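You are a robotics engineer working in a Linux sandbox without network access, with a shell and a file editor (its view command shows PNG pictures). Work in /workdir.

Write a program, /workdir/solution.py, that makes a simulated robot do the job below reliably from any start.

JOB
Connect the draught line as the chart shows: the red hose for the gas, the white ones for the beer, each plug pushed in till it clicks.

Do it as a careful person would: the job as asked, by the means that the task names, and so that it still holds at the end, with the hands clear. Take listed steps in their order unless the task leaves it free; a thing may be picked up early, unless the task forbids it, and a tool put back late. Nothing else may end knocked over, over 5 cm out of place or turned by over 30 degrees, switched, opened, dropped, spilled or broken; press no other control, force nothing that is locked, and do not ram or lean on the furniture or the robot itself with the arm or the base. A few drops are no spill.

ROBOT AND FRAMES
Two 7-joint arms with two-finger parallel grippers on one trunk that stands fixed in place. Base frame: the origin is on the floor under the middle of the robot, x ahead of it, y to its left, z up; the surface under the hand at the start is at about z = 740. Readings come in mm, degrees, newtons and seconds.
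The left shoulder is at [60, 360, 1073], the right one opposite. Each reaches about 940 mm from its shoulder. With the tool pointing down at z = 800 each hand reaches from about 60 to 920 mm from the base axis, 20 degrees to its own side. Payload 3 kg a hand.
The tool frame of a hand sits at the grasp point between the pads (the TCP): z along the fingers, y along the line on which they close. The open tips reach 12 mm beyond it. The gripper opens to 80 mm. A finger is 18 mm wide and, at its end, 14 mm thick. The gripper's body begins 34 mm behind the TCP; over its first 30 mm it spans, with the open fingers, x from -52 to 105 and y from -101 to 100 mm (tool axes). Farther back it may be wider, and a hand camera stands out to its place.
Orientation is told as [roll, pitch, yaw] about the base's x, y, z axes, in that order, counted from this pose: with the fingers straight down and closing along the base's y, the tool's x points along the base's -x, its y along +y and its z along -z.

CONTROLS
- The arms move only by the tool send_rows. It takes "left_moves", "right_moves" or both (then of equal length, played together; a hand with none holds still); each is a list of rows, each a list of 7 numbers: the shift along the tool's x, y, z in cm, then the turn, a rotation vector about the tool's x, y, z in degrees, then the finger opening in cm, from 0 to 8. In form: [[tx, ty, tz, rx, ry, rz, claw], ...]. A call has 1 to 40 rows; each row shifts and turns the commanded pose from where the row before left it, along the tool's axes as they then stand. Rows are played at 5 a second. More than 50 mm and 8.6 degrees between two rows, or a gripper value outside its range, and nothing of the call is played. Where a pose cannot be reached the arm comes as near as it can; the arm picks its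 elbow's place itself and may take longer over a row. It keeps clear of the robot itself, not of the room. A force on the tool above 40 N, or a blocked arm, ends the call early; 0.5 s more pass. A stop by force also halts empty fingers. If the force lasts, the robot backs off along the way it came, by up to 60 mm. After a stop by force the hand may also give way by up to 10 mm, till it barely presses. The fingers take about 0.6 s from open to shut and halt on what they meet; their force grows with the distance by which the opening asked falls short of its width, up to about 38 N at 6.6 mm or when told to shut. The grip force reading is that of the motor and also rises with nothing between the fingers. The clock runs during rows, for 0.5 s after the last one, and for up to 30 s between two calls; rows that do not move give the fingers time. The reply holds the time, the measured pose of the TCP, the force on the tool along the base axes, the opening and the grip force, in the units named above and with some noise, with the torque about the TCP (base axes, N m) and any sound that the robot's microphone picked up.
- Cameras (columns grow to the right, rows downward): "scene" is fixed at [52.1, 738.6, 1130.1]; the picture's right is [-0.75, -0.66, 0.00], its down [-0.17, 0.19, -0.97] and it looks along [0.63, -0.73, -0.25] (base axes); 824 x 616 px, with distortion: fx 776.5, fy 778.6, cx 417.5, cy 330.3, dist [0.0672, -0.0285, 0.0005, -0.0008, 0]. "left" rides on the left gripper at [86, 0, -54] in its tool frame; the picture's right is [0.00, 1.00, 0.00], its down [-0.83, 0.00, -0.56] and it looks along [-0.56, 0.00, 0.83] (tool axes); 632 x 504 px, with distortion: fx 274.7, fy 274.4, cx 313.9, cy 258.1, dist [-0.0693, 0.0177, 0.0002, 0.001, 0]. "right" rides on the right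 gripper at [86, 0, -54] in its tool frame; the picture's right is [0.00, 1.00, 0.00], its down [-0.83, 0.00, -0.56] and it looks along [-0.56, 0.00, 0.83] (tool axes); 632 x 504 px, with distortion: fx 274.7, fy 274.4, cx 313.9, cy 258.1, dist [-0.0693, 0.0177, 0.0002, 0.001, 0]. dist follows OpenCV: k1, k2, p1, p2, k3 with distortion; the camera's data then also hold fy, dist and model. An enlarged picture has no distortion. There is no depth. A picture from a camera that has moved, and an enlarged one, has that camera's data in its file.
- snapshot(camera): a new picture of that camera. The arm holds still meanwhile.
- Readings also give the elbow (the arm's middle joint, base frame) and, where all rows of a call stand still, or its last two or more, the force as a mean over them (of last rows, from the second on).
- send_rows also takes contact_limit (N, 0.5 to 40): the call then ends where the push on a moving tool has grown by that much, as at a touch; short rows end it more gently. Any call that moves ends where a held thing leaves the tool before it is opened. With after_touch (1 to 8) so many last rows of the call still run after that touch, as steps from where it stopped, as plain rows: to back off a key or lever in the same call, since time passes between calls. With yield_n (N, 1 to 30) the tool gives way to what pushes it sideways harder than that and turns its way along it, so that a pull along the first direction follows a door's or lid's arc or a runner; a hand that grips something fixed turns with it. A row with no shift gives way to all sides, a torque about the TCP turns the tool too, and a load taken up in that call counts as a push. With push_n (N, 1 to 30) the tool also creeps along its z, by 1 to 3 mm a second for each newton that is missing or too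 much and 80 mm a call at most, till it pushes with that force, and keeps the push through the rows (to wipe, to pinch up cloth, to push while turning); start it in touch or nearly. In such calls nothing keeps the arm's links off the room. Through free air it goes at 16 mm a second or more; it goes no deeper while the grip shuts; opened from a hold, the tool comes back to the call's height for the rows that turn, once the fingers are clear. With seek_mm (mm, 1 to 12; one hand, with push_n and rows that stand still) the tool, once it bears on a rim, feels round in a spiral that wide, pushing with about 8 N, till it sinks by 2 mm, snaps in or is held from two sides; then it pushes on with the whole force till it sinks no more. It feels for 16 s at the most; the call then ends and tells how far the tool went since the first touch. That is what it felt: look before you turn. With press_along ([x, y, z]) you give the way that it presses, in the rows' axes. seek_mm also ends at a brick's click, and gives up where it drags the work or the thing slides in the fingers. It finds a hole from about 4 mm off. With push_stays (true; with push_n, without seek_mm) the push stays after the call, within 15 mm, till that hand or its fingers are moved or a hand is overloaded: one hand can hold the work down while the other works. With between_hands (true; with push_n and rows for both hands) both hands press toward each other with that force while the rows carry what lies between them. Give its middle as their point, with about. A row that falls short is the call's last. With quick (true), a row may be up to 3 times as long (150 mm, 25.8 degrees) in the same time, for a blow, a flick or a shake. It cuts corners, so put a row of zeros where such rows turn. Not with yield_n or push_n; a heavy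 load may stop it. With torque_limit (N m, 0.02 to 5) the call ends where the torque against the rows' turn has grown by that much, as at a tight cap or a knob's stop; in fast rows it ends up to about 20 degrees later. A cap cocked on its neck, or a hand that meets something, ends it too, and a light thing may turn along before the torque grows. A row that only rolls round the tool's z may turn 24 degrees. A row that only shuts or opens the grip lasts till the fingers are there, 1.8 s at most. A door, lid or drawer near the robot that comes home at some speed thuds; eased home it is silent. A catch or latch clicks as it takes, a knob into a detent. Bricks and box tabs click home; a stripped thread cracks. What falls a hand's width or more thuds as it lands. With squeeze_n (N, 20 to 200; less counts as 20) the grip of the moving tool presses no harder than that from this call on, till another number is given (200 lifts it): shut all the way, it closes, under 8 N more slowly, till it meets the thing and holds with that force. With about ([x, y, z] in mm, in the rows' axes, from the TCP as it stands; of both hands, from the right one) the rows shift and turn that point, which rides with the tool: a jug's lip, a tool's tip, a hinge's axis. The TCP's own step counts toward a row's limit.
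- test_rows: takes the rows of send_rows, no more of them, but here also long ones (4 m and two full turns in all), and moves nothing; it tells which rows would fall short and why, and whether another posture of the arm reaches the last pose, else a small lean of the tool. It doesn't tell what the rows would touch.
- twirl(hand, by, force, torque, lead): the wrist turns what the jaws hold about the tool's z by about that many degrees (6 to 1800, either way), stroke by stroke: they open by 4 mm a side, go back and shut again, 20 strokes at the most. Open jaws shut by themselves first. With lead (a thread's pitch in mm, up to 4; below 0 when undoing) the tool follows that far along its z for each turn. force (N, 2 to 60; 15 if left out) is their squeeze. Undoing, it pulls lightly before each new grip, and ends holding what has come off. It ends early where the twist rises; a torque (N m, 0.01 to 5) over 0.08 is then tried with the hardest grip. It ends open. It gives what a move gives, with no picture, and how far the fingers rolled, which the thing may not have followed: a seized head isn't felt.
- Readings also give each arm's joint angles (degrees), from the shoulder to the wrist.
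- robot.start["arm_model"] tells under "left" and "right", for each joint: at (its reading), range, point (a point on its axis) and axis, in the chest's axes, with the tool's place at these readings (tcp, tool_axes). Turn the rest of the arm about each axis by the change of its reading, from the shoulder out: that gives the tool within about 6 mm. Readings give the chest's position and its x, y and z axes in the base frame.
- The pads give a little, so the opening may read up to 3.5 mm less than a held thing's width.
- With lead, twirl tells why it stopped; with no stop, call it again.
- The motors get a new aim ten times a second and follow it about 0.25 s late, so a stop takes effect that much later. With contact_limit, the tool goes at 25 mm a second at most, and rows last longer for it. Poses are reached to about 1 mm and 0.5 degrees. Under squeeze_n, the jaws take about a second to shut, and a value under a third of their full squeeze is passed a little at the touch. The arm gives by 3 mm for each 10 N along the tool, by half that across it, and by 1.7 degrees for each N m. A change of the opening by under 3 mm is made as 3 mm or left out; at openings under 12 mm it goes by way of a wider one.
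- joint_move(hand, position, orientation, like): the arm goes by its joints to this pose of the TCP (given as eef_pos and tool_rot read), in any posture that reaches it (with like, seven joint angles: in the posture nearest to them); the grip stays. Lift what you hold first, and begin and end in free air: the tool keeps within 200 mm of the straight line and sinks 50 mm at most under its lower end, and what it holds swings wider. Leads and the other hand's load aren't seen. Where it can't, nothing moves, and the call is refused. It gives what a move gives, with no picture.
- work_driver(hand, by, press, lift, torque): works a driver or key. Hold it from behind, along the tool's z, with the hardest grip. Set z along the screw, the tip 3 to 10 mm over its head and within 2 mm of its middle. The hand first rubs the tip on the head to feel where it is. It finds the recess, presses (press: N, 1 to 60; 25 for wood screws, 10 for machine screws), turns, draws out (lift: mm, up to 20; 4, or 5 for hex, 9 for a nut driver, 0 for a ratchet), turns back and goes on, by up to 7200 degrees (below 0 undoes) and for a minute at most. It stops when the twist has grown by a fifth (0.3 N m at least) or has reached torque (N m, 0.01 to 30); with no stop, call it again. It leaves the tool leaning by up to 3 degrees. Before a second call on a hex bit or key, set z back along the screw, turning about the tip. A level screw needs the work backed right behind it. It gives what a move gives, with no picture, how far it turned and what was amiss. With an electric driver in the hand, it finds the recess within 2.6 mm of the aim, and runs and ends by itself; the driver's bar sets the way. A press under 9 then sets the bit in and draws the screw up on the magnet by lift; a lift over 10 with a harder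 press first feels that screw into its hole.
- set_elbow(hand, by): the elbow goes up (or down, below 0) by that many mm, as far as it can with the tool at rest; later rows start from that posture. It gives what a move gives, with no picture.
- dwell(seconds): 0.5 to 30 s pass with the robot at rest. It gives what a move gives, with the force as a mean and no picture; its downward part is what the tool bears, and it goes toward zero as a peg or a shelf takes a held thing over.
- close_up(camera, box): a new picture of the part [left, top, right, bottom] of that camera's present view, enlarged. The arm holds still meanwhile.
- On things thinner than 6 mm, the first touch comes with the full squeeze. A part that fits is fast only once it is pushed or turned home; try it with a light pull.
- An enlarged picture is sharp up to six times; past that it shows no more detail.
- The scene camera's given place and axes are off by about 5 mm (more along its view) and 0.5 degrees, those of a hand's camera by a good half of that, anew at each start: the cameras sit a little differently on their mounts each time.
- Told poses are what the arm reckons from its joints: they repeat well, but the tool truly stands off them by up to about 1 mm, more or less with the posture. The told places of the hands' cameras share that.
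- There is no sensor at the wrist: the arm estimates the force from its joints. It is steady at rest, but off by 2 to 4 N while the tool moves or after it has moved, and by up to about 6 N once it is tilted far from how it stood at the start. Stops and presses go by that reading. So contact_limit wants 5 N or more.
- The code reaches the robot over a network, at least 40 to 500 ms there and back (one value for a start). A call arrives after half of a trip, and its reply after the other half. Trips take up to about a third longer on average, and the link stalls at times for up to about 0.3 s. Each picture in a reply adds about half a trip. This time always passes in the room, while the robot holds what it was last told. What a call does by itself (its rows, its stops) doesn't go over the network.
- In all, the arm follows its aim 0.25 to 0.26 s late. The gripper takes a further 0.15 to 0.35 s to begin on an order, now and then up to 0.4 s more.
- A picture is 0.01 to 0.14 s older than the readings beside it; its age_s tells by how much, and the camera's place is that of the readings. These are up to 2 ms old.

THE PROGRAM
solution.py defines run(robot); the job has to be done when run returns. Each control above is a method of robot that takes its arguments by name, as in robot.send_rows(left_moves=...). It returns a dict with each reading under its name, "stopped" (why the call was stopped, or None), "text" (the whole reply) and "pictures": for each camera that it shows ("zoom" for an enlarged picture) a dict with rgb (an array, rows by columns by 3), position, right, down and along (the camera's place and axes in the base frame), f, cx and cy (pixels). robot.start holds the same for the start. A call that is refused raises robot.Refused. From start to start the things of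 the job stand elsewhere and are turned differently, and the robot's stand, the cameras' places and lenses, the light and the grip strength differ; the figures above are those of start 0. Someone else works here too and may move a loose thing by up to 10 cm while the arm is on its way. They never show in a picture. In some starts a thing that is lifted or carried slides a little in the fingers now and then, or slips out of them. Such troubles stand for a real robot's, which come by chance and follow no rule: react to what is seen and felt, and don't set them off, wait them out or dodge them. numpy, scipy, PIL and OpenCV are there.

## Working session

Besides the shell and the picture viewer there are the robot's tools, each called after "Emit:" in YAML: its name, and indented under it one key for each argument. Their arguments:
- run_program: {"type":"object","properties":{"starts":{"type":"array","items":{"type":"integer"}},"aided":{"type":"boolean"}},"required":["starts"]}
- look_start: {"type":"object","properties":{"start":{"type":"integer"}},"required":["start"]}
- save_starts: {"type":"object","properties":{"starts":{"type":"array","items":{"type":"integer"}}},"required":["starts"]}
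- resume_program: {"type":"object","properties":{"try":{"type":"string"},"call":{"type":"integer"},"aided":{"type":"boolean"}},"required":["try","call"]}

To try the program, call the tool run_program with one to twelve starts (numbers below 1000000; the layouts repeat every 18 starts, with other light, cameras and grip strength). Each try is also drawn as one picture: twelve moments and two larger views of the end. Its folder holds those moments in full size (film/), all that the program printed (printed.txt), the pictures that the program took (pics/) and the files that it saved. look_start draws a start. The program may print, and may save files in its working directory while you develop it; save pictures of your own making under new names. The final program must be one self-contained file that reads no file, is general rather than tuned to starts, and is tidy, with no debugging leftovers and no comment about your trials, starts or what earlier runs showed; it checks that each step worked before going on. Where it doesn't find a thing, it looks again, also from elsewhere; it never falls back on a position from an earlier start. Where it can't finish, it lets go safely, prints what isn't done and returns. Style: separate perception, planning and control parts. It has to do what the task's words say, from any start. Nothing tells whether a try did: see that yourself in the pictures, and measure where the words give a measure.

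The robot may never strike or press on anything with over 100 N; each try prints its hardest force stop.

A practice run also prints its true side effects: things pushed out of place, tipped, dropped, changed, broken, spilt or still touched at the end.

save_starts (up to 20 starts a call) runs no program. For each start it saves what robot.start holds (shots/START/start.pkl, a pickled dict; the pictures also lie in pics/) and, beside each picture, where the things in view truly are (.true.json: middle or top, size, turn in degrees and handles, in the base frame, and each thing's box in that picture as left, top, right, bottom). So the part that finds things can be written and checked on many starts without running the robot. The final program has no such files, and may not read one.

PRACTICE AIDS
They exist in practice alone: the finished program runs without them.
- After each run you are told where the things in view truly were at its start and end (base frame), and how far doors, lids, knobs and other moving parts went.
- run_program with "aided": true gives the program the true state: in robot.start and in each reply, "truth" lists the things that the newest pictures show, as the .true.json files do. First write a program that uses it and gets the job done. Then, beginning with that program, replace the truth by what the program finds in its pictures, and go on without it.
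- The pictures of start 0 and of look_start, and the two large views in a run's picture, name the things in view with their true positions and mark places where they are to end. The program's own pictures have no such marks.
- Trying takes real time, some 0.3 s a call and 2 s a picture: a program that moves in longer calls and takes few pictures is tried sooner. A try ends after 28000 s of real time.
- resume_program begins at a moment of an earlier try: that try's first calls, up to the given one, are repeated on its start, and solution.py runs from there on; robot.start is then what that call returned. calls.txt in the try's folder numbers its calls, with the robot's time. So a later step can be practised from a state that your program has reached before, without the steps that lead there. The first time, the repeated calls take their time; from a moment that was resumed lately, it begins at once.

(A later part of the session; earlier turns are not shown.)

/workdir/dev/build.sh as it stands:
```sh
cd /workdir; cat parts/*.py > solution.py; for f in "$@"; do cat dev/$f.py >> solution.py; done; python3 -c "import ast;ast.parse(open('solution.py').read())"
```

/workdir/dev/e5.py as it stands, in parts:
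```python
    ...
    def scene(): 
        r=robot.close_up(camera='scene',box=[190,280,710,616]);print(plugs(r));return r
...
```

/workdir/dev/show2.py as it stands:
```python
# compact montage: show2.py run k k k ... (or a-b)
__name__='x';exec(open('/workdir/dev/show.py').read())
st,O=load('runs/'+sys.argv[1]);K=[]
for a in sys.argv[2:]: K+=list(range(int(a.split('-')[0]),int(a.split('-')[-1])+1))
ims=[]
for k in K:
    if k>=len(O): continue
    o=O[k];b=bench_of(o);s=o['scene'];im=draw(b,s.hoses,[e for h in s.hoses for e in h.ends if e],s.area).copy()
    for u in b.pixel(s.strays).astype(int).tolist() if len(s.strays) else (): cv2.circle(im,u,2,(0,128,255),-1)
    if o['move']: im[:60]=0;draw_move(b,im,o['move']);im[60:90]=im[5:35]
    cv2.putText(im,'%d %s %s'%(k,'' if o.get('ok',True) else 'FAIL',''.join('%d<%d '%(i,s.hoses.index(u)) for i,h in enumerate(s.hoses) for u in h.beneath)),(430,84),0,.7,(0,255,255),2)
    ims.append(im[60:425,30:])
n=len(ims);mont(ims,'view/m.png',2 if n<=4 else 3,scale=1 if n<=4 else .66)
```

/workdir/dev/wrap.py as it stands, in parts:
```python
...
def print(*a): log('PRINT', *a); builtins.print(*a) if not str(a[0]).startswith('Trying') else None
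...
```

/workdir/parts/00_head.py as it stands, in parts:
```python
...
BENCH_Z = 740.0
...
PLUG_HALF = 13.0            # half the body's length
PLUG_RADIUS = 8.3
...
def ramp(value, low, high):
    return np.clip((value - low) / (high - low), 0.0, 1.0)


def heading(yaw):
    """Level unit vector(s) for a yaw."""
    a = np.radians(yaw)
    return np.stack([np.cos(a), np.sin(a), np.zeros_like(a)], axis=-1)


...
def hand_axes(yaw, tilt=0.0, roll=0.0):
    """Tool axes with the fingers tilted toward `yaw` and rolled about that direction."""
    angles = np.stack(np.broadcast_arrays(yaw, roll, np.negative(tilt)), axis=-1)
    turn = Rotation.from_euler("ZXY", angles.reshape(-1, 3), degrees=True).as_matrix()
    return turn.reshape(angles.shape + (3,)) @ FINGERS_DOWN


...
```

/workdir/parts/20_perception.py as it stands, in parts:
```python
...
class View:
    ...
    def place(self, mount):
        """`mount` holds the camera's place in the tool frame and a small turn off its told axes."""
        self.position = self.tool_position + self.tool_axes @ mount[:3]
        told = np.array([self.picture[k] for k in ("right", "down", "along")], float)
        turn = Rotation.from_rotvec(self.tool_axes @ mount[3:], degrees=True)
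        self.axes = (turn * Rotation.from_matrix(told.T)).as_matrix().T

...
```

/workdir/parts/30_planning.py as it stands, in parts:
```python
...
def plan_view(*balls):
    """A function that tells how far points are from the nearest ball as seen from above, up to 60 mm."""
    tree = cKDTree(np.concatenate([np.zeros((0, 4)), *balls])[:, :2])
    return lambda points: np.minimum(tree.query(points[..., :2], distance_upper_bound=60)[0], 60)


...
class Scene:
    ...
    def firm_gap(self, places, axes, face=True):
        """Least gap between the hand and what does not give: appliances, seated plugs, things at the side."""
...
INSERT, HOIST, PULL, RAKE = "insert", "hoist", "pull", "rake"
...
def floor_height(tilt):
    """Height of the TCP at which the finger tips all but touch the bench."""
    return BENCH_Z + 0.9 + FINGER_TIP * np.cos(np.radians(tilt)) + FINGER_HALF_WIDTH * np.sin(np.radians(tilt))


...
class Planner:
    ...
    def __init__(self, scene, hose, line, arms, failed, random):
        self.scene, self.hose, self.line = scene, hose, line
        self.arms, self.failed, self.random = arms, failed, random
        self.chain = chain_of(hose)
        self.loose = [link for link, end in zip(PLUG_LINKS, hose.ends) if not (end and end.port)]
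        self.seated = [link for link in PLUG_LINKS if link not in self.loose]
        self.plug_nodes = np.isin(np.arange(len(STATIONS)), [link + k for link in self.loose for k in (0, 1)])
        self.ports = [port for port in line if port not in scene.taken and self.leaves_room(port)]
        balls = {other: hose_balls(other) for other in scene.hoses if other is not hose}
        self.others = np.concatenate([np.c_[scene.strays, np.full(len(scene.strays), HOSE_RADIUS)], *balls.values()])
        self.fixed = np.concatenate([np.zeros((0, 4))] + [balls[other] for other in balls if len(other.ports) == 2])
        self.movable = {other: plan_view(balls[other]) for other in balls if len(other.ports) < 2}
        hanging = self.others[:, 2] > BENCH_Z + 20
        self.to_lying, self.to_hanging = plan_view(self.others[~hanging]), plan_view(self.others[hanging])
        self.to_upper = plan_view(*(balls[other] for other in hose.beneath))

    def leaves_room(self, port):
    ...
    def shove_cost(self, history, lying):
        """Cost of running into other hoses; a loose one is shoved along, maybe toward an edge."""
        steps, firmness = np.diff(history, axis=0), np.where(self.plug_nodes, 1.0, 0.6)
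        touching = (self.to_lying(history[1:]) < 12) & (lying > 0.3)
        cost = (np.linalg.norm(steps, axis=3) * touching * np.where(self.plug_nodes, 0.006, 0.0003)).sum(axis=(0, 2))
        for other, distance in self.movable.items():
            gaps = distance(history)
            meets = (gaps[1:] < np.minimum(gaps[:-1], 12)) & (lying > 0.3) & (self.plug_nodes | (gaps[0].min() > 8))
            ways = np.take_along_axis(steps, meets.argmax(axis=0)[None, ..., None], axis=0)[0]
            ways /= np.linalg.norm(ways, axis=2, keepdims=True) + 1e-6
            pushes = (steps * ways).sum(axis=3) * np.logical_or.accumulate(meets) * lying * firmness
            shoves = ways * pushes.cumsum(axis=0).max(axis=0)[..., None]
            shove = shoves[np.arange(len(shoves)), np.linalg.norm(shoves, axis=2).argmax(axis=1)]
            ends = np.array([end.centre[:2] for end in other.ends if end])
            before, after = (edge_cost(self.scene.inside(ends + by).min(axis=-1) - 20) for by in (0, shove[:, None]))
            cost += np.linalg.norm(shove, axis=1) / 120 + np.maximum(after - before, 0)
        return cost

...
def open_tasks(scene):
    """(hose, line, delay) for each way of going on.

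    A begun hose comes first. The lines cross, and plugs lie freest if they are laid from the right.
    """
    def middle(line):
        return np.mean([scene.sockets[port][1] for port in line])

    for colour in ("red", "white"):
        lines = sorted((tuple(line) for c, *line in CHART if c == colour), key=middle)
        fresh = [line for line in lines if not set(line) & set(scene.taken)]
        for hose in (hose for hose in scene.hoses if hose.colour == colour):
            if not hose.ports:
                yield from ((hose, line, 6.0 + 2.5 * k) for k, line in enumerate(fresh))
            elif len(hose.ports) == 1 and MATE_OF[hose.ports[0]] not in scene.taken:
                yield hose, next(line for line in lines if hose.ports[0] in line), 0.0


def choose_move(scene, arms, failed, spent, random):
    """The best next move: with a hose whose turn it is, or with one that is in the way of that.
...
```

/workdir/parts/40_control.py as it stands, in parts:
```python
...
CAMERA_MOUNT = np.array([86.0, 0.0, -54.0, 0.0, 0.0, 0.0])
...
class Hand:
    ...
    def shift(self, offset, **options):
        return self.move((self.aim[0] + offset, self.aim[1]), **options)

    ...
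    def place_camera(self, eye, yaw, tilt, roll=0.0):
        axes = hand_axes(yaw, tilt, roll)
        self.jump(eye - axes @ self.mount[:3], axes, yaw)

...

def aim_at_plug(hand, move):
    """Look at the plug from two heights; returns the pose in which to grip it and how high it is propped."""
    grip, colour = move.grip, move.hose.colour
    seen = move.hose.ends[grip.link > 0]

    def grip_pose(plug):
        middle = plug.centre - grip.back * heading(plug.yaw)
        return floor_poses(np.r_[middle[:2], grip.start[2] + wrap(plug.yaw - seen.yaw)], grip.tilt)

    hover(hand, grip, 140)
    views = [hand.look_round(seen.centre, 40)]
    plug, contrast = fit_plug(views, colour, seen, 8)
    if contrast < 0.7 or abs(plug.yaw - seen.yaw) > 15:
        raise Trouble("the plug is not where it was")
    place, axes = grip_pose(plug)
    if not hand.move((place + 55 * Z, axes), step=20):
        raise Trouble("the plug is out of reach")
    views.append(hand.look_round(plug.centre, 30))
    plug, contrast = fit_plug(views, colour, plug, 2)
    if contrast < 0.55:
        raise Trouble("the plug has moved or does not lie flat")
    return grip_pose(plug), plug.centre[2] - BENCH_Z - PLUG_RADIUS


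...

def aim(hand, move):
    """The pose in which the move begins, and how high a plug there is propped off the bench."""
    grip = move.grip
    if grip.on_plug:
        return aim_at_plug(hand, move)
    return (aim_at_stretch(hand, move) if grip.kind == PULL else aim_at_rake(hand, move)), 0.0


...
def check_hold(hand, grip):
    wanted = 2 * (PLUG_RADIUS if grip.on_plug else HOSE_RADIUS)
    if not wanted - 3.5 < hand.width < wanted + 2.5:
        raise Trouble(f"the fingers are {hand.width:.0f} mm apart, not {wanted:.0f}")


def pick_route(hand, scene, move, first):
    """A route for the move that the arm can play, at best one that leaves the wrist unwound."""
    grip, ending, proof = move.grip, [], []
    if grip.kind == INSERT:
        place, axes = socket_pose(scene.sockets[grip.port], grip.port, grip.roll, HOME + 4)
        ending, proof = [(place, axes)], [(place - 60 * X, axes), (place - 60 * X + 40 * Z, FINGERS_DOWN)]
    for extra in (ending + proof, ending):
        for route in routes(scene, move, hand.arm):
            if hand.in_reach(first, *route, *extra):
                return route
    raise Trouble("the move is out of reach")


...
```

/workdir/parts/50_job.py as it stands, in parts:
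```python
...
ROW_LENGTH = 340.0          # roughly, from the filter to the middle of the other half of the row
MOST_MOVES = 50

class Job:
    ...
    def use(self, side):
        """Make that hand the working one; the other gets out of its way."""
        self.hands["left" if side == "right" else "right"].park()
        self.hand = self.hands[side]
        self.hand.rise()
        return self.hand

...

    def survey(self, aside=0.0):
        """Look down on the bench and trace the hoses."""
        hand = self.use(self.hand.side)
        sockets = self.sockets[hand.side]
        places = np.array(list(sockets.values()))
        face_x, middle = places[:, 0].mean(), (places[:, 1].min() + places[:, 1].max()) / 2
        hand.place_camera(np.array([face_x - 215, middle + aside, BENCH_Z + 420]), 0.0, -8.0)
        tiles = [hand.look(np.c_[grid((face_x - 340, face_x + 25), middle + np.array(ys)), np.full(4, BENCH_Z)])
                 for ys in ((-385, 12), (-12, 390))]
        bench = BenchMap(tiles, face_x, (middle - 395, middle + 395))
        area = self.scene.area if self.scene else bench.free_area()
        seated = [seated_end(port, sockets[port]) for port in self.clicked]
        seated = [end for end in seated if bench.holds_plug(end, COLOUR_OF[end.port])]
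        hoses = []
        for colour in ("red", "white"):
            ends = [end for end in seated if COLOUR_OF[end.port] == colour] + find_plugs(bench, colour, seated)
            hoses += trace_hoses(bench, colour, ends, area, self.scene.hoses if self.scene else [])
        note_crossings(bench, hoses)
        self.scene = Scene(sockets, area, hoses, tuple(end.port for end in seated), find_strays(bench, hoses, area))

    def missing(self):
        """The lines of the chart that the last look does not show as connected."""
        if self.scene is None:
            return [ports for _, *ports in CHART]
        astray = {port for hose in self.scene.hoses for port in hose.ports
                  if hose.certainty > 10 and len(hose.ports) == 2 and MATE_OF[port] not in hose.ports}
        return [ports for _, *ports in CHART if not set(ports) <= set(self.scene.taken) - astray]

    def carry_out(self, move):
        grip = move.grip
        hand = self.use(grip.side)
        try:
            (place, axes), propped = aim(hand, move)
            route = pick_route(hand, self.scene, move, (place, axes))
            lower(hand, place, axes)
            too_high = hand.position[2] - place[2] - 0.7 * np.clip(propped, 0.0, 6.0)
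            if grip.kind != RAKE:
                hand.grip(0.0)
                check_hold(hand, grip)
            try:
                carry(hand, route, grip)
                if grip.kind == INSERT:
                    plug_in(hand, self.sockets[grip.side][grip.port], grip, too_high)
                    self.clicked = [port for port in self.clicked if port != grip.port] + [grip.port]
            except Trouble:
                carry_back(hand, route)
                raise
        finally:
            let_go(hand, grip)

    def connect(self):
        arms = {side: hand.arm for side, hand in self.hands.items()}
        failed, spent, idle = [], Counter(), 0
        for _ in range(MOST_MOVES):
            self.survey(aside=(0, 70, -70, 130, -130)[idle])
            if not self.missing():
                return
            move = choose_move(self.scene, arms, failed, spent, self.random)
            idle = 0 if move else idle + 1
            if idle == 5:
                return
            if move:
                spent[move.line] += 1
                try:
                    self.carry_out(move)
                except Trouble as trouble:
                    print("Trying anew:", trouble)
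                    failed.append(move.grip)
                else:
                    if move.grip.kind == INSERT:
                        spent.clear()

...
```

```bash
cd /workdir && cat > dev/ed.py <<'E'
def sub(f,a,b,n=1):
    f={'H':'parts/00_head.py','Q':'parts/20_perception.py','P':'parts/30_planning.py','C':'parts/40_control.py','J':'parts/50_job.py'}.get(f,f)
    s=open(f).read();assert s.count(a)>=1,(f,a);assert n==0 or s.count(a)==n,(s.count(a),a);open(f,'w').write(s.replace(a,b))
E
python3 - <<'E'
exec(open('/workdir/dev/ed.py').read())
sub('J','''    def survey(self, aside=0.0):
        """Look down on the bench and trace the hoses."""
        hand = self.use(self.hand.side)
        sockets = self.sockets[hand.side]
        places = np.array(list(sockets.values()))
        face_x, middle = places[:, 0].mean(), (places[:, 1].min() + places[:, 1].max()) / 2
        hand.place_camera(np.array([face_x - 215, middle + aside, BENCH_Z + 420]), 0.0, -8.0)
''','''    def look_down(self, eye):
        """Put the working hand's camera at `eye`, or the other's if that is a stretch for it."""
        axes = hand_axes(0.0, SURVEY_TILT)

        def effort(side):
            strain = self.hands[side].arm.strain(eye - axes @ CAMERA_MOUNT[:3], axes, 0.0)
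            return max(strain, 0.9), side != self.hand.side

        hand = self.use(min(self.hands, key=effort))
        hand.place_camera(eye, 0.0, SURVEY_TILT)
        return hand

    def survey(self, aside):
        """Look down on the bench, from so far `aside` of its middle, and trace the hoses."""
        places = np.array(list(self.sockets["right"].values()))
        face_x, middle = places[:, 0].mean(), (places[:, 1].min() + places[:, 1].max()) / 2
        hand = self.look_down(np.array([face_x - 215, middle + aside, BENCH_Z + 420]))
        sockets = self.sockets[hand.side]
''')
sub('J','MOST_MOVES = 50','SURVEY_TILT = -8.0\nSURVEY_OFFSETS = (0, 70, -70, 130, -130)    # tried in turn while no move is found\nMOST_MOVES = 50')
sub('J','''            self.survey(aside=(0, 70, -70, 130, -130)[idle])
            if not self.missing():
                return
            move = choose_move(self.scene, arms, failed, spent, self.random)
            idle = 0 if move else idle + 1
            if idle == 5:
                return
''','''            try:
                self.survey(aside=SURVEY_OFFSETS[idle])
                if not self.missing():
                    return
                move = choose_move(self.scene, arms, failed, spent, self.random)
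            except Trouble as trouble:
                print("Looking again:", trouble)
                move = None
            idle = 0 if move else idle + 1
            if idle == len(SURVEY_OFFSETS):
                return
''')
sub('J','''            (place, axes), propped = aim(hand, move)
''','''            (place, axes), too_high = aim(hand, self.scene, move)
''')
sub('J','''            too_high = hand.position[2] - place[2] - 0.7 * np.clip(propped, 0.0, 6.0)
            if grip.kind != RAKE:
                hand.grip(0.0)
                check_hold(hand, grip)
''','''            too_high += hand.position[2] - place[2]
            if grip.kind != RAKE:
                take_hold(hand, grip)
''')
sub('C','''def aim_at_plug(hand, move):
    """Look at the plug from two heights; returns the pose in which to grip it and how high it is propped."""
''','''def propped_pose(scene, plug, place, axes, tilt):
    """The pose that holds a propped-up plug as (place, axes) holds a flat one, and by how much it is too high."""
    pitch = np.clip(plug.pitch, -20, 8) * ramp(abs(plug.pitch), 3, 8)
    flat = np.r_[plug.centre[:2], BENCH_Z + PLUG_RADIUS]
    rise = max(0.7 * min(plug.centre[2] - flat[2], 10.0), PLUG_HALF * abs(np.sin(np.radians(pitch))))
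    turn = Rotation.from_rotvec(-pitch * heading(plug.yaw + 90), degrees=True).as_matrix()
    ideal = flat + rise * Z + turn @ (place - flat)
    if scene.firm_gap(ideal, turn @ axes) < 4:
        return (place, axes), -rise
    too_high = max(floor_height(tilt + pitch) - ideal[2], 0.0)
    return (ideal + too_high * Z, turn @ axes), too_high


def aim_at_plug(hand, scene, move):
    """Look at the plug from two heights; returns the pose in which to grip it and by how much that is too high."""
''')
sub('C','''    return grip_pose(plug), plug.centre[2] - BENCH_Z - PLUG_RADIUS
''','''    return propped_pose(scene, plug, *grip_pose(plug), grip.tilt) if grip.kind == INSERT else (grip_pose(plug), 0.0)
''')
sub('C','''def aim(hand, move):
    """The pose in which the move begins, and how high a plug there is propped off the bench."""
    grip = move.grip
    if grip.on_plug:
        return aim_at_plug(hand, move)
''','''def aim(hand, scene, move):
    """The pose in which the move begins, and by how much it is too high on a plug that is to be inserted."""
    grip = move.grip
    if grip.on_plug:
        return aim_at_plug(hand, scene, move)
''')
sub('C','''def pick_route(''','''def take_hold(hand, grip):
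    """Shut the fingers. If they shut on nothing, the hose may be propped up: try further up."""
    hand.grip(0.0)
    for _ in range(2):
        if hand.width < 2:
            hand.grip(grip.opening)
            hand.shift(14 * Z, step=14)
            hand.grip(0.0)
    check_hold(hand, grip)


def pick_route(''')
sub('P','''        cost = (np.linalg.norm(steps, axis=3) * touching * np.where(self.plug_nodes, 0.006, 0.0003)).sum(axis=(0, 2))
''','''        hooking = (self.to_fixed(history[1:]) < 14) * lying * self.plug_nodes
        per_mm = touching * np.where(self.plug_nodes, 0.006, 0.0003) + 0.025 * hooking
        cost = (np.linalg.norm(steps, axis=3) * per_mm).sum(axis=(0, 2))
''')
sub('P','''        self.to_upper = plan_view(*(balls[other] for other in hose.beneath))
''','''        self.to_fixed, self.to_upper = plan_view(self.fixed), plan_view(*(balls[other] for other in hose.beneath))
''')
sub('P',"6.0 + 2.5 * k","6.0 + 3.5 * k")
E
export OMP_NUM_THREADS=1; python3 dev/show2.py 020_start45 0-8; cp view/m.png view/a.png; python3 dev/show2.py 020_start40 0-14; grep -h "^PRINT" runs/020_start40/log.txt
```

```text
PRINT Trying anew: the plug does not click
PRINT All four lines are connected.
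```

View /workdir/view/m.png

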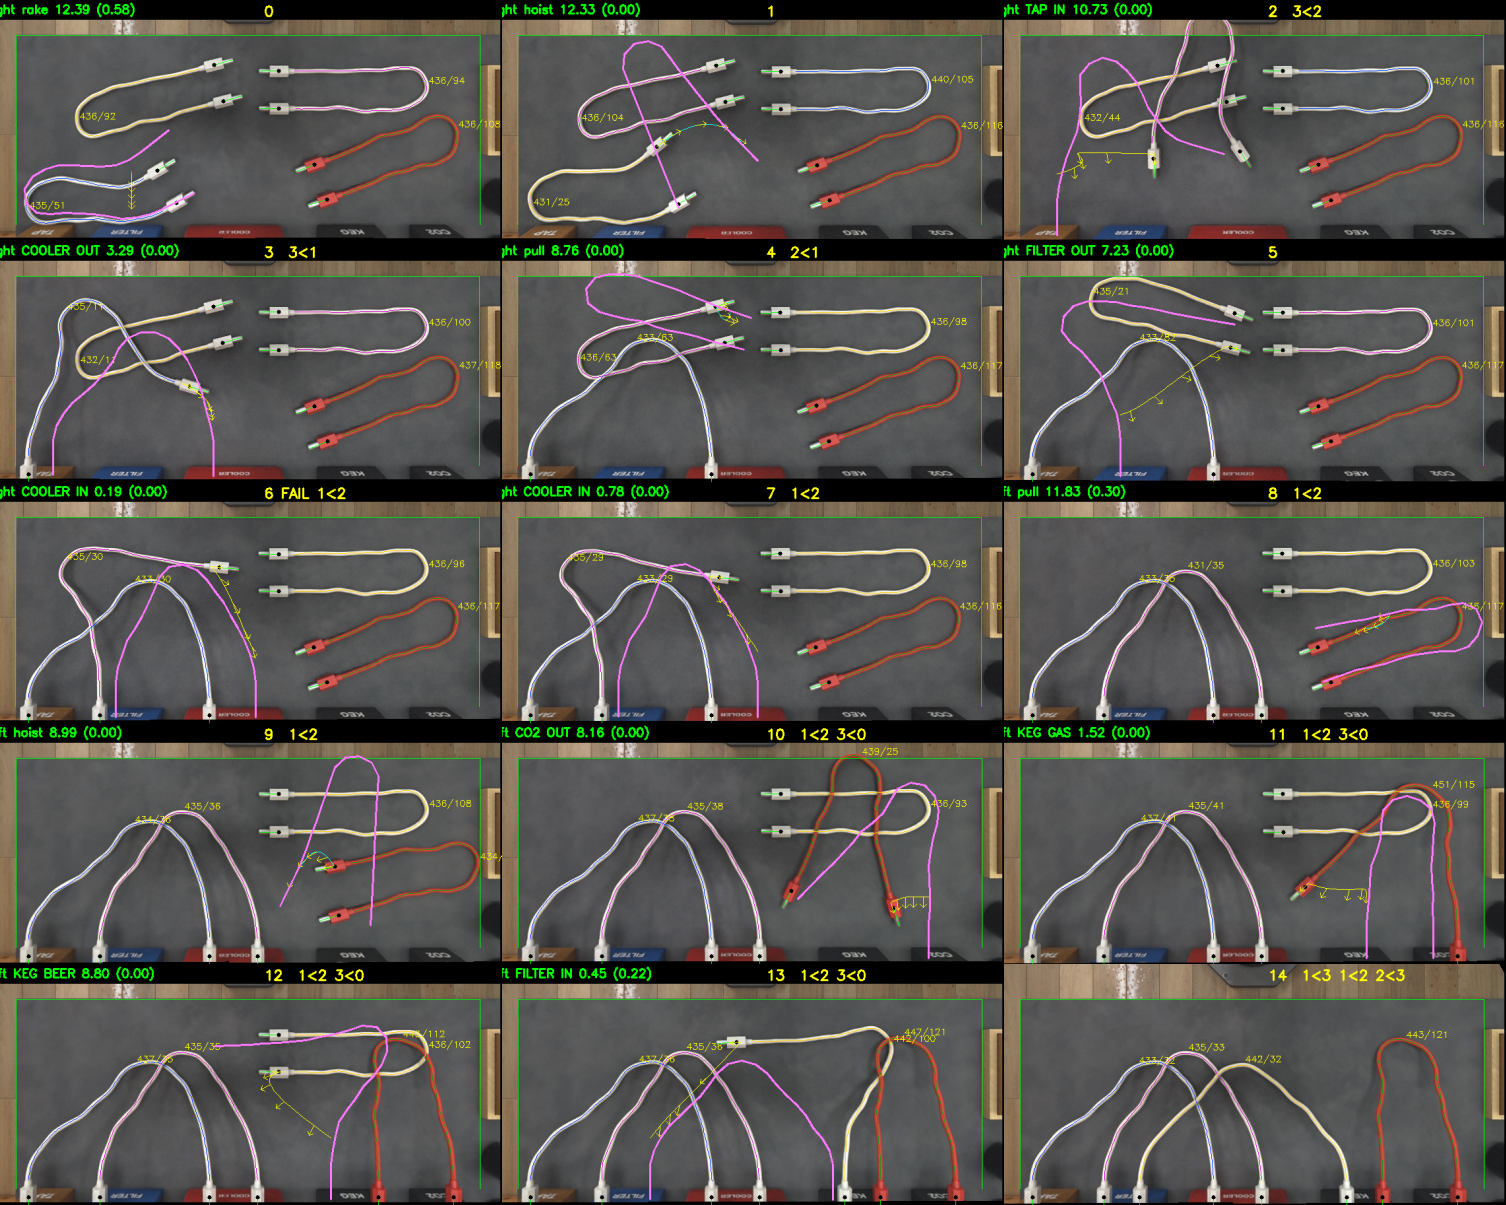

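```bash
cd /workdir && grep -m1 -A22 "MOVE insert white right COOLER IN" runs/020_start40/log.txt | cut -c1-330 | sed 's/J \[[^]]*\]//; s/; the commanded pose.*//'; sh dev/build.sh wrap
```

```text
MOVE insert white right COOLER IN link 21 [477.4 -79.8  84.5] cost 0.19 0.00 [605.7 -12.2   0. ]
   359.4 r [477.5 -79.9 989.6] [0.0, 0.1, 84.7] F [0.3, -1.0, 1.6] w 24.8 
   361.1 r [477.4 -79.9 879.7] [0.1, 0.2, 84.6] F [-0.3, -1.0, 2.2] w 24.8 
   FIT [477.  -65.  748.3] 84.0 from [478.6 -66.9 748.3] 84.5 q 0.99
   363.9 r [475.6 -78.4 810.7] [-0.1, -30.0, 84.2] F [-0.8, -1.0, 1.0] w 24.8 
   FIT [477.  -64.8 747.9] 83.7 from [477.  -65.  748.3] 84.0 q 0.99
   TEST 22 True
   366.7 r [475.5 -77.8 806.5] [-0.1, -29.9, 83.6] F [-1.3, -1.2, 2.8] w 24.8 
   369.7 r [475.5 -77.6 756.1] [-0.1, -29.9, 83.7] F [-0.8, -1.3, 0.8] w 24.8 
   371.5 r [475.5 -77.6 756. ] [-0.1, -29.9, 83.7] F [-0.6, -1.3, 0.5] w 15.8 
   374.9 r [477.6 -79.9 816.2] [-0.1, -29.9, 84.6] F [-0.8, -1.1, -1.2] w 15.8 
   383.0 r [606.1 -12.1 815.9] [0.0, -30.1, 0.1] F [-1.3, -0.6, 0.3] w 15.8 
   385.1 r [627.8 -11.8 800.4] [0.0, -30.0, 0.1] F [-1.3, -0.5, 1.0] w 15.8 
   386.9 r [644.9 -12.  800.5] [0.0, -30.0, 0.1] F [-0.7, -0.7, 0.3] w 15.8 
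   395.3 r [663.  -12.8 798.9] [-0.3, -27.0, 0.1] F [-3.2, -0.3, 1.1] w 15.8  the right tool went since the first touch: [13.5, -0.8, -1.0] stops so far: 1, the hardest at 40 N stopped in row 5 (right hand): the force on the tool passed its limit at 40 N (the readings are from after the stop); the 
   398.0 r [663.1 -12.6 798.8] [-0.2, -27.1, -0.3] F [-32.0, -8.9, 4.4] w 15.8  stops so far: 1, the hardest at 40 N
   400.5 r [637.3 -13.1 801.1] [-0.5, -29.5, 0.3] F [2.1, -1.7, 0.3] w 15.8  stops so far: 1, the hardest at 40 N
   401.8 r [644.5 -11.2 799.5] [0.3, -29.8, 0.0] F [-1.8, -2.0, 0.9] w 15.8  stops so far: 1, the hardest at 40 N
   408.0 r [661.3 -12.4 798.4] [-0.1, -26.8, -0.4] F [-3.2, -1.0, 2.6] w 15.8  the right tool went since the first touch: [11.7, -0.9, -0.8] stops so far: 1, the hardest at 40 N stopped in row 5 (right hand): it sank and bears again, or is held from two sides
   411.1 r [661.9 -12.2 798.4] [-0.4, -26.2, -0.4] F [-33.5, -7.4, 8.6] w 15.8  stops so far: 1, the hardest at 40 N
   421.1 r [487.8 -80.5 813.8] [-0.8, -30.0, 85.1] F [-0.2, -0.8, 0.8] w 15.8  stops so far: 1, the hardest at 40 N
   424.3 r [488.6 -79.7 759.3] [-0.9, -30.0, 85.1] F [-0.8, -1.4, 2.5] w 15.8  stops so far: 1, the hardest at 40 N
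   426.1 r [488.5 -79.6 758.9] [-0.8, -30.0, 85.1] F [-0.9, -2.0, 2.8] w 24.8  stops so far: 1, the hardest at 40 N
```

Emit:
run_program:
  starts: [59,46,48,49,50,51]

```text
start 59: the program ran to its end; ended at 675 s after 298 calls; force stops 1, the hardest at 40 N; side effects: none; picture: runs/021_start59/film.png
truly, at the start (base frame, mm): red hose middle [718.0, 320.0, 744.0]; hose plug middle [655.0, 202.0, 748.0], turned -13.0 degrees; hose plug middle [708.0, 186.0, 748.0], turned -13.0 degrees; white hose middle [557.0, 283.0, 744.0]; hose plug middle [547.0, 149.0, 748.0], turned 11.0 degrees; hose plug middle [603.0, 156.0, 748.0], turned 12.0 degrees; white hose middle [670.0, -151.0, 746.0]; hose plug middle [693.0, -15.0, 749.0], turned -169.0 degrees; hose plug middle [765.0, -53.0, 748.0], turned 137.0 degrees; white hose middle [634.0, -71.0, 744.0]; hose plug middle [564.0, 47.0, 748.0], turned 22.0 degrees; hose plug middle [633.0, 64.0, 748.0], turned 18.0 degrees; notched divider middle [615.0, 495.0, 780.0], turned 0.0 degrees; stubby bottle middle [747.0, 507.0, 824.0], turned -15.0 degrees; thumb nut middle [562.0, 580.0, 747.0], turned -90.0 degrees; locking peg middle [617.0, 596.0, 749.0], turned -90.0 degrees
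truly, at the end (base frame, mm): red hose middle [651.0, 351.0, 770.0]; hose plug middle [779.0, 299.0, 792.0], turned -90.0 degrees; hose plug middle [779.0, 400.0, 792.0], turned -90.0 degrees; white hose middle [669.0, 113.0, 774.0]; hose plug middle [779.0, -26.0, 792.0], turned -73.0 degrees; hose plug middle [779.0, 251.0, 792.0], turned -124.0 degrees; white hose middle [665.0, -48.0, 768.0]; hose plug middle [779.0, 73.0, 792.0], turned -12.0 degrees; hose plug middle [779.0, -170.0, 792.0], turned 173.0 degrees; white hose middle [660.0, 32.0, 769.0]; hose plug middle [779.0, 137.0, 792.0], turned -88.0 degrees; hose plug middle [779.0, -74.0, 792.0], turned -106.0 degrees; notched divider middle [615.0, 495.0, 780.0], turned 0.0 degrees; thumb nut middle [562.0, 580.0, 747.0], turned -90.0 degrees
All four lines are connected.
hIIpIIpppIIII cpu 71

start 46: the program ran to its end; ended at 1442 s after 571 calls; force stops 5, the hardest at 62 N; side effects: none; picture: runs/021_start46/film.png
truly, at the start (base frame, mm): red hose middle [722.0, 279.0, 744.0]; hose plug middle [672.0, 154.0, 748.0], turned -6.0 degrees; hose plug middle [728.0, 145.0, 748.0], turned -6.0 degrees; white hose middle [600.0, 247.0, 744.0]; hose plug middle [542.0, 125.0, 748.0], turned -10.0 degrees; hose plug middle [596.0, 112.0, 748.0], turned -9.0 degrees; white hose middle [685.0, -181.0, 747.0]; hose plug middle [724.0, -52.0, 749.0], turned -40.0 degrees; hose plug middle [766.0, -77.0, 749.0], turned -53.0 degrees; white hose middle [684.0, -136.0, 746.0]; hose plug middle [576.0, -55.0, 749.0], turned -49.0 degrees; hose plug middle [623.0, -16.0, 748.0], turned 49.0 degrees; notched divider middle [615.0, 445.0, 780.0], turned 0.0 degrees; stubby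 bottle middle [747.0, 457.0, 824.0], turned -15.0 degrees; thumb nut middle [562.0, 530.0, 747.0], turned -90.0 degrees; locking peg middle [617.0, 546.0, 749.0], turned -90.0 degrees
truly, at the end (base frame, mm): red hose middle [568.0, 219.0, 735.0]; hose plug middle [770.0, 248.0, 791.0], turned 109.0 degrees; hose plug middle [481.0, 225.0, 558.0], turned 96.0 degrees; white hose middle [578.0, 254.0, 744.0]; hose plug middle [544.0, 126.0, 748.0], turned 5.0 degrees; hose plug middle [592.0, 120.0, 748.0], turned -1.0 degrees; white hose middle [665.0, -99.0, 768.0]; hose plug middle [779.0, 23.0, 792.0], turned -72.0 degrees; hose plug middle [779.0, -220.0, 792.0], turned 25.0 degrees; white hose middle [554.0, -72.0, 687.0]; hose plug middle [548.0, -73.0, 496.0], turned -89.0 degrees; hose plug middle [723.0, -52.0, 749.0], turned -82.0 degrees; thumb nut middle [562.0, 530.0, 747.0], turned -90.0 degrees; notched divider middle [615.0, 445.0, 780.0], turned 0.0 degrees; thumb nut middle [562.0, 585.0, 747.0], turned -90.0 degrees
Looking again: the left hand cannot get there
Not done: CO2 OUT to KEG GAS
Not done: KEG BEER to FILTER IN
Not done: FILTER OUT to COOLER IN
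h!phII!pI!I!I!p!p!p!p!phIprpp!p!p!ppIhhhp!hh cpu 245

start 48: the program ran to its end; ended at 639 s after 314 calls; force stops 0; side effects: none; picture: runs/021_start48/film.png
truly, at the start (base frame, mm): red hose middle [613.0, 337.0, 744.0]; hose plug middle [614.0, 202.0, 748.0], turned 18.0 degrees; hose plug middle [668.0, 214.0, 748.0], turned 17.0 degrees; white hose middle [567.0, 252.0, 744.0]; hose plug middle [538.0, 136.0, 748.0], turned -19.0 degrees; hose plug middle [590.0, 115.0, 748.0], turned 0.0 degrees; white hose middle [629.0, -99.0, 744.0]; hose plug middle [640.0, 35.0, 748.0], turned -13.0 degrees; hose plug middle [693.0, 19.0, 748.0], turned -13.0 degrees; white hose middle [499.0, -82.0, 744.0]; hose plug middle [476.0, 50.0, 748.0], turned 2.0 degrees; hose plug middle [532.0, 48.0, 748.0], turned 1.0 degrees; notched divider middle [565.0, 445.0, 780.0], turned 0.0 degrees; stubby bottle middle [697.0, 457.0, 824.0], turned -15.0 degrees; thumb nut middle [512.0, 530.0, 747.0], turned -90.0 degrees; locking peg middle [567.0, 546.0, 749.0], turned -90.0 degrees
truly, at the end (base frame, mm): red hose middle [601.0, 302.0, 771.0]; hose plug middle [729.0, 249.0, 792.0], turned -90.0 degrees; hose plug middle [729.0, 350.0, 792.0], turned -90.0 degrees; white hose middle [621.0, 54.0, 775.0]; hose plug middle [729.0, -76.0, 792.0], turned -90.0 degrees; hose plug middle [729.0, 201.0, 792.0], turned 91.0 degrees; white hose middle [615.0, -97.0, 768.0]; hose plug middle [729.0, 23.0, 792.0], turned 87.0 degrees; hose plug middle [729.0, -220.0, 792.0], turned -87.0 degrees; white hose middle [610.0, -18.0, 768.0]; hose plug middle [729.0, 87.0, 792.0], turned -79.0 degrees; hose plug middle [729.0, -124.0, 792.0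], turned 4.0 degrees; notched divider middle [565.0, 445.0, 780.0], turned 0.0 degrees; thumb nut middle [512.0, 530.0, 747.0], turned -90.0 degrees; thumb nut middle [512.0, 585.0, 747.0], turned -90.0 degrees; locking peg middle [567.0, 546.0, 749.0], turned -90.0 degrees
All four lines are connected.
hIIIIhhIIhhpII cpu 67

start 49: the program ran to its end; ended at 648 s after 341 calls; force stops 1, the hardest at 40 N; side effects: none; picture: runs/021_start49/film.png
truly, at the start (base frame, mm): red hose middle [653.0, 100.0, 744.0]; hose plug middle [678.0, -33.0, 748.0], turned 25.0 degrees; hose plug middle [730.0, -10.0, 748.0], turned 27.0 degrees; white hose middle [554.0, 217.0, 744.0]; hose plug middle [561.0, 81.0, 748.0], turned 20.0 degrees; hose plug middle [597.0, 95.0, 748.0], turned -12.0 degrees; white hose middle [727.0, -294.0, 744.0]; hose plug middle [704.0, -161.0, 748.0], turned 1.0 degrees; hose plug middle [760.0, -164.0, 748.0], turned 1.0 degrees; white hose middle [555.0, -276.0, 744.0]; hose plug middle [556.0, -142.0, 748.0], turned -8.0 degrees; hose plug middle [610.0, -154.0, 748.0], turned -9.0 degrees; notched divider middle [615.0, 345.0, 780.0], turned 0.0 degrees; thumb nut middle [562.0, 430.0, 747.0], turned -90.0 degrees; stubby bottle middle [747.0, 357.0, 824.0], turned -15.0 degrees; locking peg middle [617.0, 446.0, 749.0], turned -90.0 degrees
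truly, at the end (base frame, mm): red hose middle [651.0, 201.0, 770.0]; hose plug middle [779.0, 149.0, 792.0], turned -92.0 degrees; hose plug middle [779.0, 250.0, 792.0], turned -90.0 degrees; white hose middle [669.0, -37.0, 773.0]; hose plug middle [779.0, -176.0, 792.0], turned -88.0 degrees; hose plug middle [779.0, 101.0, 792.0], turned -146.0 degrees; white hose middle [665.0, -198.0, 768.0]; hose plug middle [779.0, -77.0, 792.0], turned 88.0 degrees; hose plug middle [779.0, -320.0, 792.0], turned 75.0 degrees; white hose middle [678.0, -139.0, 834.0]; hose plug middle [778.0, -13.0, 792.0], turned 33.0 degrees; hose plug middle [778.0, -224.0, 791.0], turned 65.0 degrees
All four lines are connected.
hIpIrhIIpIIpIppI cpu 65

start 50: the program ran to its end; ended at 1135 s after 463 calls; force stops 0; side effects: none; picture: runs/021_start50/film.png
truly, at the start (base frame, mm): red hose middle [696.0, 418.0, 744.0]; hose plug middle [688.0, 302.0, 748.0], turned 15.0 degrees; hose plug middle [743.0, 306.0, 748.0], turned 5.0 degrees; white hose middle [638.0, 315.0, 748.0]; hose plug middle [563.0, 206.0, 748.0], turned -24.0 degrees; hose plug middle [613.0, 181.0, 748.0], turned -7.0 degrees; white hose middle [706.0, 23.0, 748.0]; hose plug middle [660.0, 148.0, 748.0], turned 27.0 degrees; hose plug middle [715.0, 156.0, 748.0], turned 127.0 degrees; white hose middle [643.0, -144.0, 744.0]; hose plug middle [636.0, -10.0, 748.0], turned -5.0 degrees; hose plug middle [691.0, -19.0, 748.0], turned 12.0 degrees; notched divider middle [615.0, 495.0, 780.0], turned 0.0 degrees; thumb nut middle [562.0, 580.0, 747.0], turned -90.0 degrees; stubby bottle middle [747.0, 507.0, 824.0], turned -15.0 degrees
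truly, at the end (base frame, mm): red hose middle [664.0, 340.0, 769.0]; hose plug middle [779.0, 299.0, 792.0], turned -89.0 degrees; hose plug middle [779.0, 400.0, 792.0], turned -92.0 degrees; white hose middle [669.0, 111.0, 776.0]; hose plug middle [779.0, -26.0, 792.0], turned -93.0 degrees; hose plug middle [779.0, 251.0, 792.0], turned 90.0 degrees; white hose middle [659.0, 33.0, 770.0]; hose plug middle [779.0, 137.0, 792.0], turned -84.0 degrees; hose plug middle [779.0, -74.0, 792.0], turned -86.0 degrees; white hose middle [665.0, -47.0, 768.0]; hose plug middle [779.0, 73.0, 792.0], turned -86.0 degrees; hose plug middle [779.0, -170.0, 792.0], turned -86.0 degrees; notched divider middle [615.0, 495.0, 780.0], turned 0.0 degrees; thumb nut middle [562.0, 580.0, 747.0], turned -90.0 degrees
All four lines are connected.
hrhhIIhhphhIppIppIpIpII cpu 148

start 51: the program ran to its end; ended at 862 s after 379 calls; force stops 0; side effects: none; picture: runs/021_start51/film.png
truly, at the start (base frame, mm): red hose middle [647.0, 281.0, 744.0]; hose plug middle [660.0, 148.0, 748.0], turned 20.0 degrees; hose plug middle [713.0, 164.0, 748.0], turned 21.0 degrees; white hose middle [596.0, 352.0, 747.0]; hose plug middle [553.0, 231.0, 748.0], turned 171.0 degrees; hose plug middle [609.0, 225.0, 748.0], turned -14.0 degrees; white hose middle [729.0, -200.0, 744.0]; hose plug middle [702.0, -66.0, 748.0], turned 8.0 degrees; hose plug middle [763.0, -72.0, 748.0], turned 3.0 degrees; white hose middle [615.0, -176.0, 744.0]; hose plug middle [564.0, -52.0, 748.0], turned 14.0 degrees; hose plug middle [620.0, -42.0, 748.0], turned 14.0 degrees; notched divider middle [615.0, 445.0, 780.0], turned 0.0 degrees; stubby bottle middle [747.0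, 457.0, 824.0], turned -15.0 degrees; thumb nut middle [562.0, 530.0, 747.0], turned -90.0 degrees; locking peg middle [617.0, 546.0, 749.0], turned -90.0 degrees
truly, at the end (base frame, mm): red hose middle [651.0, 301.0, 772.0]; hose plug middle [779.0, 249.0, 792.0], turned -91.0 degrees; hose plug middle [779.0, 350.0, 792.0], turned -90.0 degrees; white hose middle [668.0, 63.0, 776.0]; hose plug middle [779.0, -76.0, 792.0], turned -112.0 degrees; hose plug middle [779.0, 201.0, 792.0], turned 44.0 degrees; white hose middle [665.0, -98.0, 768.0]; hose plug middle [779.0, 23.0, 792.0], turned -76.0 degrees; hose plug middle [779.0, -220.0, 792.0], turned -61.0 degrees; white hose middle [660.0, -18.0, 768.0]; hose plug middle [779.0, 87.0, 792.0], turned -66.0 degrees; hose plug middle [779.0, -124.0, 792.0], turned -92.0 degrees; thumb nut middle [562.0, 530.0, 747.0], turned -90.0 degrees; notched divider middle [615.0, 445.0, 780.0], turned 0.0 degrees; thumb nut middle [562.0, 585.0, 747.0], turned -90.0 degrees
All four lines are connected.
hrI!IIhpIIphhIIIpI cpu 93
```

```bash
cd /workdir; export OMP_NUM_THREADS=1; python3 dev/show2.py 021_start46 0-14; grep -h "^MOVE\|^PRINT\|stopped" runs/021_start46/log.txt | grep -v "sank\|snap" | cut -c1-330 | sed 's/J \[[^]]*\]//; s/; the commanded pose.*//; s/the force on the tool//; s/stops so far//' | cut -c1-190 | head -70
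```

```text
MOVE hoist red left None link 0 [674.  158.7 -99.5] cost 10.43 0.00 [659.4 100.  -46.7]
   61.5 l [672.9 156.2 793.6] [0.0, 0.2, -99.6] F [-0.5, 1.5, -1.4] w 0.0  stopped in row 3 (left hand): the held thing left the tool
PRINT Trying anew: the hose has caught on something or slipped
MOVE pull white right None link 21 [626.5 -19.6 129.5] cost 10.84 0.00 [633.   14.9  54.3]
MOVE hoist red left None link 0 [674.1 157.  -99.5] cost 12.32 0.90 [672.2  92.3 -42.3]
MOVE insert red left CO2 OUT link 21 [732.6 209.1  -5.5] cost 9.93 0.00 [712.9 346.1   0. ]
   219.9 l [772.7 345.9 799.3] [30.7, -20.9, -12.0] F [-4.4, 2.2, -1.4] w 15.8  stopped in row 4 (left hand):  changed by as much as was asked
MOVE insert red left KEG GAS link 21 [666.8 146.1 -56.5] cost 2.54 0.00 [712.9 248.9   0. ]
   304.9 l [671.  145.7 764.8] [0.3, -25.1, -56.5] F [2.9, -0.7, 3.8] w 15.5  stopped in row 6 (left hand):  changed by as much as was asked
PRINT Trying anew: the plug does not click
MOVE pull red left None link 21 [679.1 144.1 -56. ] cost 3.87 0.00 [669.9 198.6 -32.7]
MOVE insert red left KEG GAS link 21 [668.2 199.2 -49. ] cost 3.69 0.00 [712.9 248.9   0. ]
   383.8 l [767.  249.  788.9] [0.3, -22.0, -0.3] F [-3.9, 1.3, 3.3] w 15.8  stopped in row 16 (left hand):  changed by as much as was asked
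   419.0 l [679.3 198.2 783.4] [1.0, -25.7, -49.2] F [1.2, 1.2, 2.9] w 15.8  stopped in row 6 (left hand):  changed by as much as was asked
PRINT Trying anew: the plug does not click
MOVE insert red left KEG GAS link 21 [690.8 196.7 -30. ] cost 3.23 0.00 [712.9 248.9   0. ]
   459.9 l [762.  249.1 795.5] [-0.3, -23.2, 0.0] F [-5.7, 1.6, 1.9] w 15.8  stopped in row 10 (left hand):  changed by as much as was asked
   473.5 l [761.7 249.  794.3] [0.6, -24.0, -0.2] F [-2.3, 0.5, -0.3] w 15.8  stopped in row 10 (left hand):  changed by as much as was asked
PRINT Trying anew: the plug does not click
MOVE insert red left KEG GAS link 21 [690.8 200.  -24.5] cost 4.70 0.90 [712.9 248.9   0. ]
   551.4 l [774.2 249.  803.9] [0.4, -23.0, 0.1] F [-5.4, 1.4, -1.1] w 15.8  stopped in row 2 (left hand):  changed by as much as was asked
   552.7 l [774.  249.  801.6] [0.4, -23.0, 0.1] F [0.7, 1.4, -4.1] w 15.8  stopped in row 2 (left hand):  changed by as much as was asked
PRINT Trying anew: the plug does not click
MOVE pull red left None link 17 [679.  286.2 -10. ] cost 6.96 0.30 [644.4 251.  -29.6]
PRINT Trying anew: the hose is not where it was
MOVE pull red left None link 18 [700.9 283.9  -5.3] cost 7.96 0.30 [645.9 248.  -20.8]
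PRINT Trying anew: the hose is not where it was
MOVE pull red left None link 16 [658.3 289.8 -15.4] cost 8.98 0.30 [583.6 247.7 -13.7]
PRINT Trying anew: the hose is not where it was
MOVE pull red left None link 15 [635.4 293.   -5.2] cost 10.04 0.30 [579.3 300.4 -26.5]
   613.1 l [631.6 292.  780.2] [0.2, -0.2, -4.8] F [5.7, -1.5, 1.2] w 5.3  stopped in row 5 (left hand):  changed by as much as was asked
   623.9 l [639.2 293.4 959.8] [-0.8, 0.3, -6.0] F [3.9, 0.3, -7.6] w 20.5  : 1, the hardest at 57 N stopped in row 5 (left hand):  passed its limit at 57 N (the readings are from after the 
PRINT Trying anew: the hose has caught on something or slipped
   626.1 l [645.1 291.9 966. ] [-1.5, 0.7, -6.5] F [4.0, 2.3, -8.5] w 20.5  : 2, the hardest at 57 N stopped in row 1 (left hand):  passed its limit at 42 N (the readings are from after the 
   627.5 l [666.7 242.6 976.2] [-2.7, 2.7, -5.1] F [7.8, 8.5, -19.3] w 21.4  : 3, the hardest at 57 N stopped (left hand):  passed its limit at 46 N (the readings are from after the stop)
   628.6 l [657.2 235.  973.1] [-3.4, 2.6, -5.2] F [11.9, 12.6, -24.2] w 22.1  : 4, the hardest at 62 N stopped (left hand):  passed its limit at 62 N (the readings are from after the stop)
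PRINT Looking again: the left hand cannot get there
   629.7 l [657.1 241.3 972.7] [-4.0, 2.6, -5.5] F [8.1, 7.3, -17.8] w 21.4  : 5, the hardest at 62 N stopped in row 1 (left hand):  passed its limit at 47 N (the readings are from after the
MOVE pull white right None link 1 [619.3 -15.5 101.4] cost 12.64 0.30 [586.2 -97.   61. ]
MOVE hoist white right None link 0 [ 672.1 -173.4   50.5] cost 11.39 0.00 [ 709.1 -110.1  -21. ]
MOVE insert white right TAP IN link 0 [ 714.8 -113.4    9.5] cost 13.75 0.00 [ 712.9 -218.3    0. ]
   774.8 r [ 772.9 -219.7  799.8] [-0.5, -24.3, -0.2] F [-3.0, 1.7, -1.0] w 15.8  : 5, the hardest at 62 N stopped in row 4 (right hand):  changed by as much as was asked
MOVE pull white right None link 13 [ 539.7 -121.8   91. ] cost 6.70 0.30 [ 550.8 -146.7   54.4]
MOVE rake white left None link None [678.7  32.2   0. ] cost 12.45 0.30 [594.4  32.2   0. ]
MOVE pull white right None link 13 [ 538.9 -154.6   84.4] cost 8.78 0.40 [ 600.8 -174.5   66.4]
MOVE pull red left None link 5 [655.5 246.9  10.7] cost 14.56 0.30 [641.1 248.6  73.8]
PRINT Trying anew: the hose is not where it was
MOVE pull red left None link 11 [ 529.1  215.  -167.7] cost 12.58 0.48 [516.1 249.9 -92.9]
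PRINT Trying anew: the hose is not where it was
MOVE pull red left None link 12 [ 508.2  210.1 -164.4] cost 12.35 0.42 [498.9 204.1 -67.4]
PRINT Trying anew: the hose is not where it was
MOVE pull white right None link 14 [ 561.4 -182.1   71.7] cost 14.79 0.30 [ 630.  -163.3   44.5]
MOVE pull white left None link 6 [ 568.6 -123.2 -166.5] cost 11.67 0.32 [653.2  19.1 -83.5]
MOVE insert white right COOLER OUT link 21 [668.  -29.1  62. ] cost 3.81 0.01 [705.9  23.8   0. ]
   1112.2 r [765.7  23.2 799.5] [-0.1, -29.5, 0.1] F [-4.5, 0.3, -2.3] w 15.8  : 5, the hardest at 62 N stopped in row 4 (right hand):  changed by as much as was asked
MOVE hoist white right None link 0 [685.4  34.8  21. ] cost 9.17 1.01 [716.6 -52.7  20.2]
MOVE hoist white right None link 0 [720.  -54.1  17. ] cost 9.05 0.12 [695.3 -57.5  31.4]
MOVE hoist white right None link 0 [701.9 -58.3  24.5] cost 10.17 0.00 [704.4 -57.1  29.4]
MOVE pull red left None link 11 [529.3 215.3  11.5] cost 10.93 0.99 [503.3 180.3  81.9]
   1316.8 l [532.6 203.7 757.7] [0.0, -0.2, 11.5] F [-2.8, 1.4, 4.1] w 19.8  : 5, the hardest at 62 N stopped in row 6 (left hand):  changed by as much as was asked
PRINT Trying anew: the fingers met something
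MOVE hoist white right None link 0 [700.4 -62.8  24.5] cost 11.26 0.12 [717.7 -57.8  19.9]
MOVE hoist white right None link 0 [718.  -59.1  17. ] cost 11.67 0.12 [715.4 -52.8   9.2]
   1433.6 r [717.  -51.6 763.3] [-0.2, -25.0, 9.3] F [-0.4, 0.3, -1.0] w 15.5  : 5, the hardest at 62 N stopped in row 5 (right hand):  changed by as much as was asked
PRINT Not done: CO2 OUT to KEG GAS
PRINT Not done: KEG BEER to FILTER IN
PRINT Not done: FILTER OUT to COOLER IN
```

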